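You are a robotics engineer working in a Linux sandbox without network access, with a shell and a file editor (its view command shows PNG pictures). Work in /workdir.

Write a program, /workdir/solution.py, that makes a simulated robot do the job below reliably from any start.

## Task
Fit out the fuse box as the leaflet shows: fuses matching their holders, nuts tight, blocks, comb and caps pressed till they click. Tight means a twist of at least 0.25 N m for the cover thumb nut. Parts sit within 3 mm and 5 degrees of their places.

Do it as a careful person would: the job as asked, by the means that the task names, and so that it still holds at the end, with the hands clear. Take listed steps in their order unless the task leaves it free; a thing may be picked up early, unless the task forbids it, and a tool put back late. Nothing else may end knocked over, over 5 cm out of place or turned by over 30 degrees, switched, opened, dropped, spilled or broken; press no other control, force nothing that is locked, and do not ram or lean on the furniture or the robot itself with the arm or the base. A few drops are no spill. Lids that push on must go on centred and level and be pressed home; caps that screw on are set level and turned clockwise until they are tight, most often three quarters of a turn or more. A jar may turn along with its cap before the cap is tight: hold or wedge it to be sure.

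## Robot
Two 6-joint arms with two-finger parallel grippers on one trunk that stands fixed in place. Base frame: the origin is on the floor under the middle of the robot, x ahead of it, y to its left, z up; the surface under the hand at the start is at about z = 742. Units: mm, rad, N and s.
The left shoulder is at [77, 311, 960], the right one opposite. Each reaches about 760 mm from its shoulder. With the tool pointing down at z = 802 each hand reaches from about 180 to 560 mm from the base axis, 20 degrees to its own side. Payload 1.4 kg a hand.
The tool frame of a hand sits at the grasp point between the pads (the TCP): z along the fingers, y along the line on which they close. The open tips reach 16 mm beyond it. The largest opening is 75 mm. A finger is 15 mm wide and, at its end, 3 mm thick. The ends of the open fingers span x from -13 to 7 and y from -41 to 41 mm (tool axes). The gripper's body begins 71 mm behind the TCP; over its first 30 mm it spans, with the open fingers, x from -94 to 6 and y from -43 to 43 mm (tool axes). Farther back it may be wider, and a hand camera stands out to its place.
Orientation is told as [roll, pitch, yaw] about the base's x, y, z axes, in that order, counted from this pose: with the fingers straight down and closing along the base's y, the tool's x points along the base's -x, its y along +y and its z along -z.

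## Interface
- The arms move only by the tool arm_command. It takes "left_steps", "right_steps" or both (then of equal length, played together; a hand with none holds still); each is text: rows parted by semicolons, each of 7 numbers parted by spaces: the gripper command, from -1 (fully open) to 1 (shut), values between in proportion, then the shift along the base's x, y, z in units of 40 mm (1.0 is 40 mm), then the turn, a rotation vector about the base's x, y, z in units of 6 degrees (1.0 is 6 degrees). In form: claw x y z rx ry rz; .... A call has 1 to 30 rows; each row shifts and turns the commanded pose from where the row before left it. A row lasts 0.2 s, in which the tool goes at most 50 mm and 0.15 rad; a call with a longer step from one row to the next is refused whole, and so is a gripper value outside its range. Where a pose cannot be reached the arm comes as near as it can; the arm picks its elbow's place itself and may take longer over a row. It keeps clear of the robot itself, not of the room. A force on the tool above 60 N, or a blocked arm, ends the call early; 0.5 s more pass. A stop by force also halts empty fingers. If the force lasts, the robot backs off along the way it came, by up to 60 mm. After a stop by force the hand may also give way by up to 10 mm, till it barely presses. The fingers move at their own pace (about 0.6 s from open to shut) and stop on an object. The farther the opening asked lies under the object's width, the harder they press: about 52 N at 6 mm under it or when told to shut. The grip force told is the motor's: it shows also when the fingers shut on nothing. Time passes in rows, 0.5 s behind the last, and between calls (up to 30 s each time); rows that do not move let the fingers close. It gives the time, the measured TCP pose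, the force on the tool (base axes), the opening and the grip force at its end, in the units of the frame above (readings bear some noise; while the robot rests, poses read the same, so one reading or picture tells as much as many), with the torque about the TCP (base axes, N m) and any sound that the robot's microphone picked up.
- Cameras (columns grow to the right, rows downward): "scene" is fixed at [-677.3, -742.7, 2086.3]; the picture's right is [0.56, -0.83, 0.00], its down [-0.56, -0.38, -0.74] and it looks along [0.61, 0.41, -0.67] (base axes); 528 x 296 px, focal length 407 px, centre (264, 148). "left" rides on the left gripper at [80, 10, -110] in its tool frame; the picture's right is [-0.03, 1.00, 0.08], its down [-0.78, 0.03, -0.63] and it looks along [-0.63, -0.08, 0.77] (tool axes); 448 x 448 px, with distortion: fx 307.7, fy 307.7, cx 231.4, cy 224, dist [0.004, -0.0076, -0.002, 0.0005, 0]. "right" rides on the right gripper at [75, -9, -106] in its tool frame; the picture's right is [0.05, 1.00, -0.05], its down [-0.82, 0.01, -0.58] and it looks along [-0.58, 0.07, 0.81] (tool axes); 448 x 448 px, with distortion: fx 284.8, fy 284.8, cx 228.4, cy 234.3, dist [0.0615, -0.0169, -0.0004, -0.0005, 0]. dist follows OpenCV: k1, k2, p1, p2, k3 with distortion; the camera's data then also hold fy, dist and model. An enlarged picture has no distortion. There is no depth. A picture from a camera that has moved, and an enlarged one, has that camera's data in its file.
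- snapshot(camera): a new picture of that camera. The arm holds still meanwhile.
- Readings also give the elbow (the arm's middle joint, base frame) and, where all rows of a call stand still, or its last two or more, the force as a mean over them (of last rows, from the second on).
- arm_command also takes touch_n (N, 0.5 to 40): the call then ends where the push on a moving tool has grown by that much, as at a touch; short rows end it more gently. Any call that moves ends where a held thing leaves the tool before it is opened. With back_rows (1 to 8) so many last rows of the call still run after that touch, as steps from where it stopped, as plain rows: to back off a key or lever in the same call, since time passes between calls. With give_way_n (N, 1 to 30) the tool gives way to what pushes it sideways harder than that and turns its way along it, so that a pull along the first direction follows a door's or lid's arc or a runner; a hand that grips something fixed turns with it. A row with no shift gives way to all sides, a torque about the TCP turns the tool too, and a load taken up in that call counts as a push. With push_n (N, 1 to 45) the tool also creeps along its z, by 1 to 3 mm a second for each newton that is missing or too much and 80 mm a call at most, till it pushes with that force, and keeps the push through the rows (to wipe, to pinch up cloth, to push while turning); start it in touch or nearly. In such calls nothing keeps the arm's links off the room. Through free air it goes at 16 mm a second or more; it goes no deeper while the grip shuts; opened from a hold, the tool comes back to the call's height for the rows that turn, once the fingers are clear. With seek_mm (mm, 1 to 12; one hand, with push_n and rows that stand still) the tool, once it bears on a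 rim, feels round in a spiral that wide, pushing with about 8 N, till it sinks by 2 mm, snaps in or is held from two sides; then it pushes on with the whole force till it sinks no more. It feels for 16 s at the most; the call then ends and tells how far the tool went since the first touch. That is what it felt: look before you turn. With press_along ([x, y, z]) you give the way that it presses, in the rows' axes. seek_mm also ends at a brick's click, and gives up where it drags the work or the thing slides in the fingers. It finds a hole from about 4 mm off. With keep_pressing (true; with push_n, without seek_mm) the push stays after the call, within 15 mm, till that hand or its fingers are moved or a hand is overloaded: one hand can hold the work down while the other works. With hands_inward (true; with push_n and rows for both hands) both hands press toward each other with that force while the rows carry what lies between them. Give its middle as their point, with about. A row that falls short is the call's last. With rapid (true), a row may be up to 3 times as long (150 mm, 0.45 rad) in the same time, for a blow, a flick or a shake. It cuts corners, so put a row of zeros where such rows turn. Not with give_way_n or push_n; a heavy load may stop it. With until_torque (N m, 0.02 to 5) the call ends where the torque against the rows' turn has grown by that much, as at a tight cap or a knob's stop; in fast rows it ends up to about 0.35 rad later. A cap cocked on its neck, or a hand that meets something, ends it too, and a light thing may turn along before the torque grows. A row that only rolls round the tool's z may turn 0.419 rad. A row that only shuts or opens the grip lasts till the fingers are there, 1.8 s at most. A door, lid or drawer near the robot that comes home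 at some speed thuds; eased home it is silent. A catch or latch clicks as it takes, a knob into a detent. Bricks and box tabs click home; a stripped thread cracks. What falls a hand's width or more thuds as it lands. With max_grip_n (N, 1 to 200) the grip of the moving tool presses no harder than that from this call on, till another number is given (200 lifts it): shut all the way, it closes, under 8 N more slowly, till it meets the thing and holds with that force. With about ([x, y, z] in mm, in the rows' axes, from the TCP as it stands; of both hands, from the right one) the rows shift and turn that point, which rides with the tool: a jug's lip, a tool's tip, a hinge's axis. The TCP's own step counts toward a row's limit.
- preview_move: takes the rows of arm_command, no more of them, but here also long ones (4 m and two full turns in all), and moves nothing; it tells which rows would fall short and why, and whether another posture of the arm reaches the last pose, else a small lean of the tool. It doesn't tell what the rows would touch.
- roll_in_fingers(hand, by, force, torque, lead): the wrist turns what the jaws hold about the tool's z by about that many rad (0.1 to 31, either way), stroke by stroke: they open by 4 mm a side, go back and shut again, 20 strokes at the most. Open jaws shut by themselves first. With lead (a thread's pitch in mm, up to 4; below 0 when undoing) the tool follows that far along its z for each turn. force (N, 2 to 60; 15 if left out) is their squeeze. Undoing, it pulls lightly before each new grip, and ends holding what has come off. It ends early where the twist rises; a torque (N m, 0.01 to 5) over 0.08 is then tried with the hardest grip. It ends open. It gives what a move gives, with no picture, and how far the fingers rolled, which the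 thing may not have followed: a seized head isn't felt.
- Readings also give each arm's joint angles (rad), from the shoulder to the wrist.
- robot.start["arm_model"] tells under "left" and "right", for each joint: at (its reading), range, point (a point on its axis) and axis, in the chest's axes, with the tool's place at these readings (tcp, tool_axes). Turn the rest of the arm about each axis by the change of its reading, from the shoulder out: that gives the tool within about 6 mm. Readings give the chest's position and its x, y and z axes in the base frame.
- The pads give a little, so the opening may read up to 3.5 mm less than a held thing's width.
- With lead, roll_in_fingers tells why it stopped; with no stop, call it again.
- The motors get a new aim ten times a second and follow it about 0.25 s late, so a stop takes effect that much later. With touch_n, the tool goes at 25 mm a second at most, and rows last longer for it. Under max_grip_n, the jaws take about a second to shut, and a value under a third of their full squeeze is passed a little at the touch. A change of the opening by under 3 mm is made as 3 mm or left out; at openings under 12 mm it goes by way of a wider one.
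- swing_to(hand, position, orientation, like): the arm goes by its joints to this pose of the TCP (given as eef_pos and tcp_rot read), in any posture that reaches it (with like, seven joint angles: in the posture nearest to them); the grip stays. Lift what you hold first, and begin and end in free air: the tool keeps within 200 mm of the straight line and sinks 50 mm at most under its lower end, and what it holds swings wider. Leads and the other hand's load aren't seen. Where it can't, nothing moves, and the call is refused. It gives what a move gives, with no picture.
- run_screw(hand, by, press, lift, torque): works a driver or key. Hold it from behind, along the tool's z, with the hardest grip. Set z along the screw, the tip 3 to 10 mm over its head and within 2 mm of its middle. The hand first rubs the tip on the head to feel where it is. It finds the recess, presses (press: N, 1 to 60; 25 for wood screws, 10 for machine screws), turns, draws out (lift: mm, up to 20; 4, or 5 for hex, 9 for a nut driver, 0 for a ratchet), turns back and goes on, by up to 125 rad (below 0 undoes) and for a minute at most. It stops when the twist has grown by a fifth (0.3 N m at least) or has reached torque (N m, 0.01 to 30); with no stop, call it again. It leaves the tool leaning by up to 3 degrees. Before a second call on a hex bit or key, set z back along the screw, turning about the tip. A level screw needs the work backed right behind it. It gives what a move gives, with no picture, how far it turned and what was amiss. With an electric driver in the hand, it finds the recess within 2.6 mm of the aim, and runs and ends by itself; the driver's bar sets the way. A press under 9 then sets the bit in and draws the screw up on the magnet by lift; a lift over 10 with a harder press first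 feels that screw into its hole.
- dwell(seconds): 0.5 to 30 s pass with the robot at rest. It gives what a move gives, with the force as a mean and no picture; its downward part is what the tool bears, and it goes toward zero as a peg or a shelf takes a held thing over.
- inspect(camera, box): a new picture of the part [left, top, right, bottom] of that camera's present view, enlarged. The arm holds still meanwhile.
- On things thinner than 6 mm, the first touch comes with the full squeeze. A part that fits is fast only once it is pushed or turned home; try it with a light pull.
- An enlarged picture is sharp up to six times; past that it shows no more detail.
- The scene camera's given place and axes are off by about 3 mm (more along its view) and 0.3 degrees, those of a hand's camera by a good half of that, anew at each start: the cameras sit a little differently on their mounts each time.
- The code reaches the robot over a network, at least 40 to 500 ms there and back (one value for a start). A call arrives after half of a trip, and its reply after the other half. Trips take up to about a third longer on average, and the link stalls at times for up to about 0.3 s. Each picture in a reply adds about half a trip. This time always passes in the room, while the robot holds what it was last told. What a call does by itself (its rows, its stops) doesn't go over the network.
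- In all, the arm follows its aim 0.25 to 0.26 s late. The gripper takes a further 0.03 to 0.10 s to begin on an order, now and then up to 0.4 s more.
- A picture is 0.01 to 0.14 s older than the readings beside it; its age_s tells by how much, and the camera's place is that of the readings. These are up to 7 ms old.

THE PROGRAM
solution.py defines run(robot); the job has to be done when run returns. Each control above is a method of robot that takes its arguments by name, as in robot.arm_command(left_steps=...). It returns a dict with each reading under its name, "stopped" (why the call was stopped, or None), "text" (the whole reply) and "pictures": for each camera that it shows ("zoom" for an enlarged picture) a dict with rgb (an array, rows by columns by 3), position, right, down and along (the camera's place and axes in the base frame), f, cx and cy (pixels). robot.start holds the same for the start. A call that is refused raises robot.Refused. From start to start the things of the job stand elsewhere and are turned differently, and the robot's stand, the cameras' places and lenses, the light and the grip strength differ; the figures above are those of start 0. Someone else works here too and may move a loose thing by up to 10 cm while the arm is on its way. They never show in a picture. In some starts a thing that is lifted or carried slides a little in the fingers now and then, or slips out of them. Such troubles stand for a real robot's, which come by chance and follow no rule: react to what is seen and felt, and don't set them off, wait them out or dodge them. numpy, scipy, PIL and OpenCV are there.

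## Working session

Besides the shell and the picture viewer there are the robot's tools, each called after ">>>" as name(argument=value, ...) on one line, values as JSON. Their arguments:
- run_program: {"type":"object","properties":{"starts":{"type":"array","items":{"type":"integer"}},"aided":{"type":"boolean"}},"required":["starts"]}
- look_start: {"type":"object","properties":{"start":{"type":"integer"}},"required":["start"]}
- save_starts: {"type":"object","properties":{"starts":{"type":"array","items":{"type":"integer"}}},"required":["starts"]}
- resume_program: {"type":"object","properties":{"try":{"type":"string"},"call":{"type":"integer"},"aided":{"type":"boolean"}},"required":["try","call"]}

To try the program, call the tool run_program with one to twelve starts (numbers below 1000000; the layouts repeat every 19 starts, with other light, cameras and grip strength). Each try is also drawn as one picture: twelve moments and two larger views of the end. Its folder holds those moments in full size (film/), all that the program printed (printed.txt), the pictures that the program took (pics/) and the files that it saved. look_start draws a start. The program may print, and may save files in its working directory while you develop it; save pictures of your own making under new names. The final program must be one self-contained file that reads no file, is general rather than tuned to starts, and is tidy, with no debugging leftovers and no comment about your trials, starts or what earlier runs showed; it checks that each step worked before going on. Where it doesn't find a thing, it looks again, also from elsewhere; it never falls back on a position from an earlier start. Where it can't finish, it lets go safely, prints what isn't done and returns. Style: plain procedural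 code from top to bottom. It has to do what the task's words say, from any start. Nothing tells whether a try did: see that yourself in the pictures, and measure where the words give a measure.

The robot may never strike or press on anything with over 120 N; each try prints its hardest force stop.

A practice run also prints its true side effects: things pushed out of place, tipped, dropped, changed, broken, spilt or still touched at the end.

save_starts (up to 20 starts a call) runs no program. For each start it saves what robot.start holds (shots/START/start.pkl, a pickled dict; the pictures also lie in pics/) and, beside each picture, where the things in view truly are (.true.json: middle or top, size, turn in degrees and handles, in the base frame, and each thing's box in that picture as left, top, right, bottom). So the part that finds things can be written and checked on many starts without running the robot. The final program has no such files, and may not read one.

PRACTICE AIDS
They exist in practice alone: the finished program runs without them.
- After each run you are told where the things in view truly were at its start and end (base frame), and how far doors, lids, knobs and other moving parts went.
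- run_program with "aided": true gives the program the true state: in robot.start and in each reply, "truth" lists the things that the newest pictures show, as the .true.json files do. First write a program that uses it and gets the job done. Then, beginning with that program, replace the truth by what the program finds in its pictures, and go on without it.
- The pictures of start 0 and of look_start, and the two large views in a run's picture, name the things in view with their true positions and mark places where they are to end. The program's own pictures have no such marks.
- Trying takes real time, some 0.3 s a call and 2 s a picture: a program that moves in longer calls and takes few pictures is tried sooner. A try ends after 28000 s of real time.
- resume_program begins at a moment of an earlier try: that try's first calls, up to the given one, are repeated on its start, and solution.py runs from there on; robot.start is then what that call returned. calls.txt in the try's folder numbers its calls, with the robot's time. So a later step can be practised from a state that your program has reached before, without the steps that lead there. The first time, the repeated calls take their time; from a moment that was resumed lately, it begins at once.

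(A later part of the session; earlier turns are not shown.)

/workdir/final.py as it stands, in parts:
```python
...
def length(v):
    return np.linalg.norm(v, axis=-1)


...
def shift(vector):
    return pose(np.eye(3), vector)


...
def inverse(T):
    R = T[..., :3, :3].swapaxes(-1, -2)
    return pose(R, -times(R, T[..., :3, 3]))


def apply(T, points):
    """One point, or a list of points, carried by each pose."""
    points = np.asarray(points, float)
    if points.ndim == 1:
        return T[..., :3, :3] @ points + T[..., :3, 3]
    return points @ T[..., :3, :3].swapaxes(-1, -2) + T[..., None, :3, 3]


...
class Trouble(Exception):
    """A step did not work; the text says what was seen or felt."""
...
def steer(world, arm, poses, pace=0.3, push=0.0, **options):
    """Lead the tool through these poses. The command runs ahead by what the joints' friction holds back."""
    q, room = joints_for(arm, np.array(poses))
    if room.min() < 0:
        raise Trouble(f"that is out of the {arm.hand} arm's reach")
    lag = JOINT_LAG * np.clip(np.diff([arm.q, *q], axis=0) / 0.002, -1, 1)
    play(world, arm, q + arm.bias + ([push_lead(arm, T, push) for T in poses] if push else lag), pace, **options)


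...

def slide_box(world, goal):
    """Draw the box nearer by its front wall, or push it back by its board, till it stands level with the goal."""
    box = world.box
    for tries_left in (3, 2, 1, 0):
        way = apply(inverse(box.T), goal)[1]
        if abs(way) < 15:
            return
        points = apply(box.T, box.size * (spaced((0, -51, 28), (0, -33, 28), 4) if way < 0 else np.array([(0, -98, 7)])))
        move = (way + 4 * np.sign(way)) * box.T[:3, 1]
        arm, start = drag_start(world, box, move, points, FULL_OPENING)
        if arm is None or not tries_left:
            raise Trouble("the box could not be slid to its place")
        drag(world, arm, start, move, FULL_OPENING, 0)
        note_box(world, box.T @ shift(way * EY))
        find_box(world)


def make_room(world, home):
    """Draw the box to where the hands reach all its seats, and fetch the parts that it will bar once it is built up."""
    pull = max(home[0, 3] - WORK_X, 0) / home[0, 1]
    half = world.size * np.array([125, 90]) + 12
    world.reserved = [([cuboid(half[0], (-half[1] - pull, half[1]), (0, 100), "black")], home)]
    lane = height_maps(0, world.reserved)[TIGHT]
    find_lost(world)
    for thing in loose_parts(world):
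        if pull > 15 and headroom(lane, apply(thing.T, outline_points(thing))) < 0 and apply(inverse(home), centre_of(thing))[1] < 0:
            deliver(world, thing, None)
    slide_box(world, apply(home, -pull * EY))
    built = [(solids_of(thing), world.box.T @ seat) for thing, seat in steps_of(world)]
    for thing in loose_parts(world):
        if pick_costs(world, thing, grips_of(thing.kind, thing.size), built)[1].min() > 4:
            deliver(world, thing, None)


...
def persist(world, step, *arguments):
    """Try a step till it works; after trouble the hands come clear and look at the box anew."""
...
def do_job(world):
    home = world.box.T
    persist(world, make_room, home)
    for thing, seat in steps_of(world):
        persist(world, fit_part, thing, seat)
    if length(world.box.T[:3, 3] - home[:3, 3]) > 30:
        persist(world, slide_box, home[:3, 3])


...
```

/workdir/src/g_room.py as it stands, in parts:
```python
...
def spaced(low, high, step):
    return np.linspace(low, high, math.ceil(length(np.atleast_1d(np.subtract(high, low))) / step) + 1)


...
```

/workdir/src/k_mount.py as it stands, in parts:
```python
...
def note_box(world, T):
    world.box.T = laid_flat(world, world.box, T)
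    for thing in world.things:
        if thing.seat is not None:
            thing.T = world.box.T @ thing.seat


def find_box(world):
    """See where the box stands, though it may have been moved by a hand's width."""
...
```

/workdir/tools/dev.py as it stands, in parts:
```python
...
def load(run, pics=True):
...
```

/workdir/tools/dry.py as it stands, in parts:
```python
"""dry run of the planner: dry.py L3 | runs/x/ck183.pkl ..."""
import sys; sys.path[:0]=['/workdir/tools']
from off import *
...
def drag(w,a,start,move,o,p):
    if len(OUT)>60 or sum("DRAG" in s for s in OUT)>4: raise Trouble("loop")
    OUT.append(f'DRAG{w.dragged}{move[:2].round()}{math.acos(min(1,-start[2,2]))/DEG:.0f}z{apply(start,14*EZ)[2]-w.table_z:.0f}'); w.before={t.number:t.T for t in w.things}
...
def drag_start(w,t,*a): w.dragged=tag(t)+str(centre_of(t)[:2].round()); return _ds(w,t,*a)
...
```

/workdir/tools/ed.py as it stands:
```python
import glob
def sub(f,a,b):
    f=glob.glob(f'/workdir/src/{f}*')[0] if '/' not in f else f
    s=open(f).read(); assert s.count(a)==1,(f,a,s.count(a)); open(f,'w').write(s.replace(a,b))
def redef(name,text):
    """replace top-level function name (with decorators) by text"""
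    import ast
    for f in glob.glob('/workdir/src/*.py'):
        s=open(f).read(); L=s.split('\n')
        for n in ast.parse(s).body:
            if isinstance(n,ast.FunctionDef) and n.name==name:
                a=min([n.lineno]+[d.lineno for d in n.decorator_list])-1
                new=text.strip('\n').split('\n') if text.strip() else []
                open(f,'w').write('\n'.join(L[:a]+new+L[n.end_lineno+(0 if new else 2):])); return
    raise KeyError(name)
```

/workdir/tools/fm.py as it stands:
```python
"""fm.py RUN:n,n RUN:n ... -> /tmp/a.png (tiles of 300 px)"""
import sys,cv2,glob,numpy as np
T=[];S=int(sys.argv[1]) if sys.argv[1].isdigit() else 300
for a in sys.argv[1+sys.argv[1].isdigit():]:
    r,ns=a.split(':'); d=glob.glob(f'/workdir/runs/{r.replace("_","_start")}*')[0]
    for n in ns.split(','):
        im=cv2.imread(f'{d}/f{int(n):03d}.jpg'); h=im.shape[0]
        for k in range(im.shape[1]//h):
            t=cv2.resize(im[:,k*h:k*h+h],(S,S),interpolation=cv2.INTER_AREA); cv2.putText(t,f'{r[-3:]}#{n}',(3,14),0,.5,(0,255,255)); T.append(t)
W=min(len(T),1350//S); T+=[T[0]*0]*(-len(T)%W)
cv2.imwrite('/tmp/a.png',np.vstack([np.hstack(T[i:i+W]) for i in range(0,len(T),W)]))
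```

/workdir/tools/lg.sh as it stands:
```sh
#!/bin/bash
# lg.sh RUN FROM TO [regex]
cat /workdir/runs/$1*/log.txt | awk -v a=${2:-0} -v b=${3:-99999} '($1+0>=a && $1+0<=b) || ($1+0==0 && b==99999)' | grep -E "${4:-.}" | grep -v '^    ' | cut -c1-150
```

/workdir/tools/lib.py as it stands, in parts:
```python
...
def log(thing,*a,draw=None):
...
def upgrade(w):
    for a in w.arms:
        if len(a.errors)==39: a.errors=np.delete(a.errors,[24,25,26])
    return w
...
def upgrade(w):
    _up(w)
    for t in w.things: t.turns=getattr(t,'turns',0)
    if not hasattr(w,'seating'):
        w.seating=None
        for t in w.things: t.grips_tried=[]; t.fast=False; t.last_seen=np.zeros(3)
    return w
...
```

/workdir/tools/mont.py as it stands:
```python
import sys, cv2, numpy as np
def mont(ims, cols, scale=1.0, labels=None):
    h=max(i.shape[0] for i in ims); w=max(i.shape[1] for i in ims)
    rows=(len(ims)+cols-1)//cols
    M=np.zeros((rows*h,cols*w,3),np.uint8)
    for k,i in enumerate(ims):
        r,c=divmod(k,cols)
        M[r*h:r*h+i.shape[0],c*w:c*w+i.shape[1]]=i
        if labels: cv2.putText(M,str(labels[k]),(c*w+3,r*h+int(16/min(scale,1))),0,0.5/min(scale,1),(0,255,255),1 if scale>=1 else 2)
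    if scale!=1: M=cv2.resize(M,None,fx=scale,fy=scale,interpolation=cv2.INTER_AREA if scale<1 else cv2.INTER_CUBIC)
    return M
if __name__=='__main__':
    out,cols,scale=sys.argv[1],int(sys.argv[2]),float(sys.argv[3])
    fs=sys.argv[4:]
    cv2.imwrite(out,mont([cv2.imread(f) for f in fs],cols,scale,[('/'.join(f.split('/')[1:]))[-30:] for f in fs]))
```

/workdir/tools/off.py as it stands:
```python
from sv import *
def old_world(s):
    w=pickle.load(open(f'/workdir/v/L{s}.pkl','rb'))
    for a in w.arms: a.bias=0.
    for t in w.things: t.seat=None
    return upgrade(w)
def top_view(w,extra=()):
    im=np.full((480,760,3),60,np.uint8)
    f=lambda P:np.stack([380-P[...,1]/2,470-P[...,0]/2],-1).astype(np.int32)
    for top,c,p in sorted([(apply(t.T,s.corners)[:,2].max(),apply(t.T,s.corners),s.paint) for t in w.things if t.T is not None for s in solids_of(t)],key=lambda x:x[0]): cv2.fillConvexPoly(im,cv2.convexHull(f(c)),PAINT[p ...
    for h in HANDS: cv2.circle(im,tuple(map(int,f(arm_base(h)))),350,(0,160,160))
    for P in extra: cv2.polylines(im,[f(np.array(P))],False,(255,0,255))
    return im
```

```bash
cd /workdir && tools/lg.sh 044_start281 1550 1620 'SLIDE|dragged|found|TROU|>>' | cut -c1-120;  tools/lg.sh 044_start275 790 830 '.' | grep -v step | cut -c1-150;  tools/lg.sh 044_start266 730 775 '.' | grep -v step | cut -c1-150
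```

```text
1559  >> heard: snap 
1562 box SLIDE 62.3 ('right', array([ 0.57, -0.04, -0.82])) 
1570  dragged [1.1 1.4 8.6] [-0.2 -0.3 -1.7] [-4.3 -0.3 11.3] 
1571  dragged [1.1 1.0 7.9] [2.2 -0.7 -3.3] [-7.0 -1.4 11.8] 
1572  dragged [1.9 0.6 8.0] [4.4 -0.9 -4.0] [-9.1 0.0 13.0] 
1573  dragged [2.9 0.4 8.1] [6.6 -1.2 -4.0] [-12.7 1.7 16.0] 
1574  dragged [3.7 0.5 8.0] [8.8 -1.5 -4.0] [-14.4 0.3 15.4] 
1575  dragged [4.1 0.7 8.0] [11.1 -1.9 -4.0] [-17.4 2.1 15.3] 
1576  >> stopped in row 1 (right hand): the force on the tool passed its limit at 60 N (the readings are from after the 
1577  TROUBLE stopped in row 1 (right hand): the force on the tool passed its limit at 60 N (the readings are from after
1588 box found .59 [0.3 -0.5 -0.8 -0.0] #161
1588 box SLIDE 63.1 ('right', array([ 0.57, -0.03, -0.82])) 
1597  dragged [-1.3 0.0 -1.7] [0.3 -0.0 0.3] [-1.0 -1.2 0.7] 
1598  dragged [2.1 0.4 -1.7] [2.0 -0.2 0.7] [-4.0 -2.5 1.4] 
1599  dragged [3.0 0.2 -1.9] [4.2 -0.4 1.1] [-7.0 -2.2 1.4] 
1600  dragged [3.7 0.9 -1.8] [6.4 -0.8 1.4] [-7.4 1.2 -0.1] 
1601  dragged [4.5 0.9 -1.9] [8.7 -1.2 1.8] [-11.4 -1.0 -0.1] 
1602  dragged [5.3 1.0 -1.2] [10.9 -1.6 2.1] [-12.7 2.8 0.2] 
1603  dragged [22.1 -2.8 2.4] [9.9 -1.2 1.6] [-13.2 -2.8 0.8] 
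1604  dragged [22.4 -2.2 -0.3] [12.3 -1.2 1.6] [-18.5 -4.3 4.1] 
1605  dragged [37 -2.2 4.0] [11.6 -1.1 0.8] [-12.7 -0.6 -0.7] 
1606  dragged [38 0.3 1.0] [13.9 -1.8 0.6] [-20.4 -3.4 3.3] 
1607  dragged [41 -1.2 1.1] [15.7 -2.2 0.4] [-16.6 4.7 1.8] 
1608  dragged [73 -10.6 9.1] [11.7 -0.7 -1.4] [-10.8 0.6 0.9] 
1613 box found .60 [-1.5 2.8 4.5 -0.2] #162
794 yhold lowered [1.5 -0.1 5.0] [-0.2 0.1 3.6] 
796  press 10 [1.1 -0.9 -1.8] [-1.0 -0.2 7.8] 45.8 
797  press 18 [2.9 -1.7 -3.9] [-0.4 -0.2 16.0] 45.8 
798  press 26 [5.0 -3.5 -7.5] [-0.1 0.8 22.7] 45.8 
799  press 34 [6.1 -5.8 -13.6] [1.1 0.9 28.3] 45.8 
800  >> heard: snap stopped in row 2 (right hand): the force on the tool passed its limit at 60 N (the readings are from after the stop); the commande
801  TROUBLE stopped in row 2 (right hand): the force on the tool passed its limit at 60 N (the readings are from after the stop); the commanded pose 
808  RESYNC right [-1.2 1.8 -0.4 -0.1 6.6 -11.0] 
813 box found .72 [-0.1 -0.0 0.1 -0.6] #108
815 yhold DONE T? 
815 comb LEG right 5.4 hand 30.0 6.2 [292 -245] 
819 comb examine .73 [292 -245 744] [-0.3 -2.5 -0.9] .51 flat #109
823 comb closed 5.3 6.2 [-0.1 -0.0 0.1 0.0 1.6 0.4] 
825 comb in hand .56 [0.9 0.0 -1.3 1.1 0.3 -1.0] #110
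827 comb in hand .59 [1.1 2.9 -0.5 0.3 0.5 -0.7] #111
830 comb offered .59 [3.2 0.5 2.9 1.3 -1.6 0.2] #112
731 comb offered .58 [0.3 -0.3 -3.2 -3.0 -1.1 0.1] #104
741 comb closed 9.3 9.9 [0.3 0.1 -0.2 0.7 -0.3 -0.0] 
745 comb in hand .76 [-1.0 2.6 0.1 -1.6 -0.2 1.3] #105
748 comb measure .85 [-0.5 2.8 1.9 -0.1] .61 [-0.8 14.4 -0.6 -0.3 -0.1 4.3] #106
748  TROUBLE zero-size array to reduction operation minimum which has no identity @ fit_part deliver mount steer _amin 
756 comb in hand .72 [-0.1 -10.1 0.3 6.1 -0.1 -1.9] #107
768 comb examine .83 [291 -559 757] [0.5 -0.2 -0.8] .63 flat #108
773 box found .74 [0.1 -1.5 -0.7 -0.2] #109
773 comb LEG right 1.3 seat 10.0 9.9 [292 -559] 
```

```bash
cd /workdir && grep SLIDE runs/044_start277/log.txt | cut -c1-60; grep -l -i "side effects" runs/043_start233/* runs/043_start256/* 2>/dev/null | head; ls runs/043_start233 | grep -v -E "^ck|^f[0-9]"; for d in runs/04[34]_*; do grep -A1 -E "box SLIDE [0-9]" $d/log.txt | grep dragged | awk '{printf "%s ",$5}'; done; echo; tools/lg.sh 044_start271 318 480 'LEG|closed|again|TROU|DRAG|dragged|bfuse' | cut -c1-120 | sed -n 1,48p; python3 tools/fm.py 330 044_271:36,37,39,40
```

```text
225 box SLIDE -63.5 ('right', array([ 0.17,  0.01, -0.98])) 
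calls.txt
film
film.png
log.pkl
log.txt
pics
printed.txt
solution.py
-2.2] 0.9] -0.7] -1.3] -1.0] 1.7] 1.7] 6.5] -0.2] -0.3] 0.0] 8.1] -2.2] -0.1] -2.1] 0.5] -0.1] 0.5] -0.7] 8.6] -1.7] 8.5] 
318 bfuse closed .00 21 [0.1 0.3 0.1 2.7 -1.9 0.6] 
318  TROUBLE the fingers closed to 0.0 mm, not on the blue fuse @ make_room deliver pick_up close_on 
329 bfuse LEG left 11.3 table 58.2 21 [723 21.3] 
332 bfuse examine .20 [723 21.3 758] [2.1 -15.6 1.8] .00 flat #39
339 bfuse examine .11 [720 -15.1 759] [-5.1 -4.1 -0.3] .00 flat #40
341 bfuse examine .65 [723 -18.2 745] [-1.2 -0.1 -0.5] .20 flat #41
341 bfuse LEG left inf table 62.0 13 [721 -18.3] 
341 bfuse DRAG [-60 120 0.0] right [0.6 0.5 -0.6] [14.1 -28.3 -0.3] 
346  dragged [-4.7 -0.4 -5.0] [0.9 0.1 -2.0] [-4.8 -0.6 2.2] 
347  dragged [-5.3 2.8 -3.8] [0.8 2.0 -2.0] [8.0 1.2 -0.1] 
348  dragged [-8.8 11.6 -3.8] [1.0 2.7 -2.0] [-0.9 -2.2 0.8] 
349  dragged [-14.1 24.8 -3.6] [1.5 2.4 -2.0] [5.2 1.5 -0.4] 
350  dragged [-16.9 31 -3.2] [1.2 3.4 -2.0] [7.3 0.9 0.1] 
351  dragged [-30 59 -4.0] [3.0 0.1 -2.0] [0.6 0.1 0.1] 
352  dragged [-30 59 -3.6] [2.1 2.2 -2.0] [2.4 1.3 0.0] 
353  dragged [-40 78 -4.1] [3.1 0.8 -2.0] [1.1 0.3 0.7] 
354  dragged [-43 83 -3.9] [2.7 2.0 -2.0] [-7.6 -4.5 2.2] 
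355  dragged [-50 98 -1.9] [3.2 1.2 -2.0] [3.0 1.7 -0.1] 
356  dragged [-52 105 0.1] [2.7 1.9 -2.0] [-6.7 -5.6 1.5] 
357  dragged [-58 119 -0.6] [2.8 1.4 -2.0] [-4.2 -1.9 0.5] 
358  dragged [-62 124 -1.4] [2.6 1.6 -2.0] [0.8 0.2 0.4] 
369 bfuse examine .15 [717 -1.9 759] [-2.0 -3.6 -0.1] .03 flat #42
371 bfuse examine .47 [724 -4.8 745] [2.2 0.1 -0.2] .05 flat #43
371 bfuse LEG left inf table 62.0 13 [726 -4.7] 
371 bfuse DRAG [-100 80 0.0] right [0.8 0.1 -0.6] [23.0 -18.4 5.7] 
378  dragged [-4.5 -3.2 -9.8] [0.9 0.6 -2.0] [5.8 1.5 -0.6] 
379  dragged [-9.3 0.4 -8.7] [0.7 2.2 -2.0] [9.0 2.5 -1.5] 
380  dragged [-17.3 10.6 -8.7] [1.1 2.6 -2.0] [9.3 1.9 -2.7] 
381  dragged [-29.8 24.8 -8.9] [2.0 1.6 -2.0] [6.5 1.4 -0.7] 
382  dragged [-42 32 -8.5] [2.4 1.5 -2.0] [7.1 3.2 -1.7] 
383  dragged [-50 38 -8.3] [2.3 2.1 -2.0] [6.8 2.9 -2.7] 
384  dragged [-61 48 -9.1] [2.9 1.8 -2.0] [-3.2 -2.9 2.2] 
385  dragged [-72 56 -8.6] [3.3 1.8 -2.0] [4.1 2.2 -1.5] 
386  dragged [-81 64 -8.0] [3.4 1.9 -2.0] [1.1 1.0 -1.7] 
387  dragged [-90 72 -7.4] [3.5 2.0 -2.0] [4.5 3.5 -2.3] 
388  dragged [-99 79 -5.4] [3.3 2.1 -2.0] [2.6 1.5 -1.9] 
389  dragged [-103 83 -4.7] [2.9 2.3 -2.0] [6.6 4.3 -2.4] 
398 bfuse examine .61 [721 9.4 745] [-0.2 -1.7 -0.3] .24 flat #44
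398 bfuse LEG left inf table 62.0 13 [720 7.7] 
398 bfuse DRAG [-80 60 0.0] right [0.8 0.1 -0.6] [23.5 -17.6 3.1] 
406  dragged [-3.4 -0.6 -8.3] [0.7 0.1 -2.0] [-2.8 -1.0 3.6] 
407  dragged [-8.3 1.8 -7.0] [0.0 1.5 -2.0] [8.0 2.6 0.4] 
408  dragged [-13.3 5.5 -7.6] [-0.5 2.7 -2.0] [-2.4 -3.5 2.1] 
409  dragged [-20.1 14.0 -8.1] [-0.6 3.1 -2.0] [-4.6 -5.8 3.8] 
410  dragged [-31 26.2 -6.7] [-0.2 2.2 -2.0] [7.9 1.9 -0.5] 
411  dragged [-42 34 -7.0] [-0.2 1.6 -2.0] [4.4 1.3 0.1] 
412  dragged [-52 40 -7.2] [-0.4 1.7 -2.0] [5.0 1.1 0.1] 
413  dragged [-60 45 -7.0] [-0.8 2.0 -2.0] [6.5 1.4 -0.1] 
```

View /tmp/a.png

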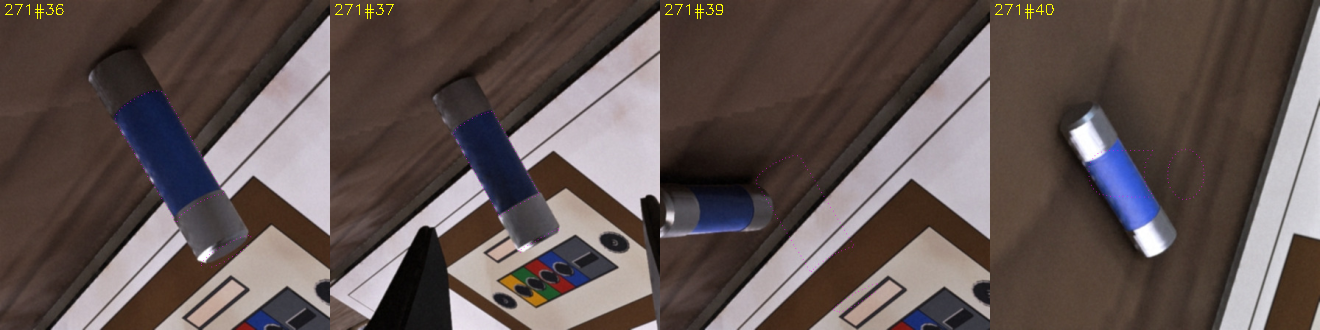

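```bash
cd /workdir && cat > /tmp/e8.py <<'EOF'
import sys; sys.path[:0]=['/workdir/tools']
from ed import *
redef('slide_box','''
def slide_box(world, goal, tolerance):
    """Draw the box nearer by its front wall, or push it back by its board, till it stands level with the goal."""
    box = world.box
    for tries_left in (3, 2, 1, 0):
        way = apply(inverse(box.T), goal)[1]
        if abs(way) < tolerance:
            return
        points = apply(box.T, box.size * (spaced((0, -51, 28), (0, -33, 28), 4) if way < 0 else np.array([(0, -104, 6)])))
        move = (way + 4 * np.sign(way)) * box.T[:3, 1]
        arm, start = drag_start(world, box, move, points, FULL_OPENING)
        log(box, 'SLIDE', way, arm and (arm.hand, start[:3, 2]))
        if arm is None or not tries_left:
            raise Trouble("the box could not be slid to its place")
        drag(world, arm, start, move, FULL_OPENING, 0)
        note_box(world, box.T @ shift(way * EY))
        find_box(world)
''')
sub('l_','slide_box(world, apply(home, -pull * EY))','slide_box(world, apply(home, -pull * EY), 15)')
sub('l_','''    if length(world.box.T[:3, 3] - home[:3, 3]) > 30:
        persist(world, slide_box, home[:3, 3])
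''','''    persist(world, slide_box, home[:3, 3], 30)
''')
sub('f_','    if room.min() < 0:','    if not len(room) or room.min() < 0:')
EOF
python3 /tmp/e8.py; for d in runs/04[34]_*; do ls $d/ck*.pkl | sort -V | head -1; done | awk '{split($0,a,"start"); n=a[2]+0; if(!(n%19 in s)){s[n%19]=1; print}}' > v/cks3.txt; ls runs/042_start246/ck*.pkl | sort -V | head -1 >> v/cks3.txt; wc -l v/cks3.txt; python3 tools/dry.py $(cat v/cks3.txt) 2>&1 | sed 's/DRAGbox\[[^]]*\]\[[^]]*\]/B/g' | cut -c1-230
```

```text
19 v/cks3.txt
228 [545. -49.] 31 B10z29 comL46s!60 com:(5.1) B30z6
229 [534.  79.] 29 B5z30 comL38s com:(6.0) nut:e87/35 cap:!!the box could not be slid to its place
230 [512. 121.] 22 B5z28 com:e75/40 com:(7.7) B30z6
231 [598. 126.] 31 B15z29 DRAGyhol[665. 607.][-66. -22.]50z16 covR15!68 capR54s!74 com:(4.9) capR50!68 cap:!!the box could not be slid to its place
232 [580. -37.] 27 B20z27 rfusR56s!64 DRAGyhol[765. 249.][-26.   0.]55z19 yhol:e85/20 com:e86/10 com:(5.7) nut:e87/20 B30z6
233 [601.  21.] 33 B25z28 bfusL58s!57 DRAGcom[783. 378.][-64.  85.]60z12 DRAGcom[723. 458.][-46.   0.]45z5 comL25s com:(5.4) nut:e87/25 B30z6
234 [552.  41.] 32 B15z28 nutR52s yhol:e89/10 com:(5.3) yfus:e86/5 cap:e88/5 B30z6
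236 [533.  -6.] 31 B15z26 isoL47s rfusL50!58 yhol:e88/10 com:(5.6) nut:e82/25 B15z6
240 [534. -19.] 28 B10z29 capR54s!73 capR50!48 rhol:e86/10 com:e89/20 com:(5.6) B30z6
244 [518.  68.] 0 B30z6 :!!no hand reaches the cap
245 [ 571. -102.] 32 B10z26 DRAGghol[760. 429.][-106.  -42.]65z26 DRAGcom[761. 200.][-45.  23.]50z9 rhol:e88/30 ghol:e78/30 ghol:(3.0) com:(5.4) gfus:e75/15 B30z6
256 [583.  22.] 33 B20z29 DRAGnut[741. -78.][-85. -43.]60z19 comL46s!54 com:(5.6) cap:e78/5 cap:(2.7) cap:!!the box could not be slid to its place
273 [496. -46.] 27 B5z26 comL51s bhol:e89/10 rhol:e89/15 yhol:e84/20 com:(5.7) B10z6
276 [498. -43.] 24 B5z26 comL42s com:(5.0) rfus:e87/15 B25z6
277 [513. -12.] 29 B10z26 comL15s yholL52s com:(4.9) B30z6
279 [510.  63.] 28 B5z27 comL46s yhol:e89/5 com:e87/30 com:(6.0) cap:e87/0 B30z6
280 [512. -36.] 26 B5z28 comL47s bhol:e89/10 rhol:e89/15 com:(5.3) gfus:e86/10 B30z6
281 [524.  27.] 26 B10z28 comR42s bfusL50!56 ghol:e89/5 yhol:e88/10 com:(4.9) B30z6
246 [553. -97.] 27 B10z27 iso:e88/15 rhol:e80/25 com:(4.8) B30z6
```

```bash
cd /workdir && sed -i 's#runs/043_start244.*#'$(ls runs/044_start282/ck*.pkl | sort -V | head -1)'#' v/cks3.txt; cat > /tmp/t8.py <<'EOF'
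import sys; sys.path[:0]=['/workdir/tools']
from rp import *
import lib
for run in ['043_start229','043_start231','044_start275','044_start281','044_start271','044_start274']:
    w=upgrade(pickle.load(open(max(glob.glob(f'runs/{run}/ck*.pkl'),key=lambda f:int(f.split('ck')[-1][:-4])),'rb'))); b=w.box; o=[]
    for y,z in ((-98,7),(-101,7),(-104,7),(-104,6),(-107,7)):
        for op in (75,30):
            a,s=drag_start(w,b,100*b.T[:3,1],apply(b.T,b.size*np.array([(0,y,z)])),op)
            o.append(f'{a.hand[0]}{math.acos(min(1,-s[2,2]))/DEG:.0f}x{s[0,0]:+.0f}' if a else '-')
    print(run,b.T[:2,3].round(),*o)
EOF
python3 /tmp/t8.py
```

```text
043_start229 [450.  82.] l25x-1 l25x-1 l30x-1 l30x-1 - - - - l25x-1 -
043_start231 [450. 105.] r35x-1 r35x-1 l30x-1 l30x-1 r30x-1 r30x-1 r30x-1 r30x-1 r30x-1 r30x-1
044_start275 [463.  22.] r35x-1 r35x-1 r30x-1 r30x-1 r30x-1 r30x-1 r30x-1 r30x-1 l25x-1 r30x-1
044_start281 [462.  32.] r35x-1 r35x-1 r35x-1 l30x-1 r30x-1 r30x-1 r30x-1 r30x-1 r30x-1 r30x-1
044_start271 [462.  26.] r35x-1 r40x-1 r30x-1 r30x-1 r30x-1 r30x-1 r30x-1 r30x-1 r30x-1 r30x-1
044_start274 [457.  18.] r25x+1 r30x+1 l25x-1 l30x-1 l25x-1 l25x-1 l30x-1 l30x-1 l25x-1 l25x-1
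```

```bash
cd /workdir && python3 - <<'EOF'
import sys; sys.path[:0]=['/workdir/tools']
from ed import *
sub('l_','''        points = apply(box.T, box.size * (spaced((0, -51, 28), (0, -33, 28), 4) if way < 0 else np.array([(0, -104, 6)])))
''','''        points = spaced((0, -51, 28), (0, -33, 28), 4) if way < 0 else spaced((0, -102, 7), (0, -110, 7), 2)
''')
sub('l_','drag_start(world, box, move, points, FULL_OPENING)','drag_start(world, box, move, apply(box.T, box.size * points), FULL_OPENING)')
EOF
python3 tools/dry.py $(grep -E "229|231|256|282" v/cks3.txt) 2>&1 | sed 's/DRAGbox\[[^]]*\]\[[^]]*\]/B/g' | cut -c1-230; cp -r src src_045; rm -rf runs/0[0-3]*/pics runs/04[0-2]*/pics
```

```text
229 [534.  79.] 29 B5z30 comL38s com:(6.0) nut:e87/35 B25z8
231 [598. 126.] 31 B15z29 DRAGyhol[665. 607.][-66. -22.]50z16 covR15!68 capR54s!74 com:(4.9) capR50!68 B25z7
282 [507. 101.] 27 B5z27 com:e72/40 com:(8.2) cov:e89/15 B25z7
256 [583.  22.] 33 B20z29 DRAGnut[741. -78.][-85. -43.]60z19 comL46s!54 com:(5.6) cap:e78/5 cap:(2.7) B25z7
```

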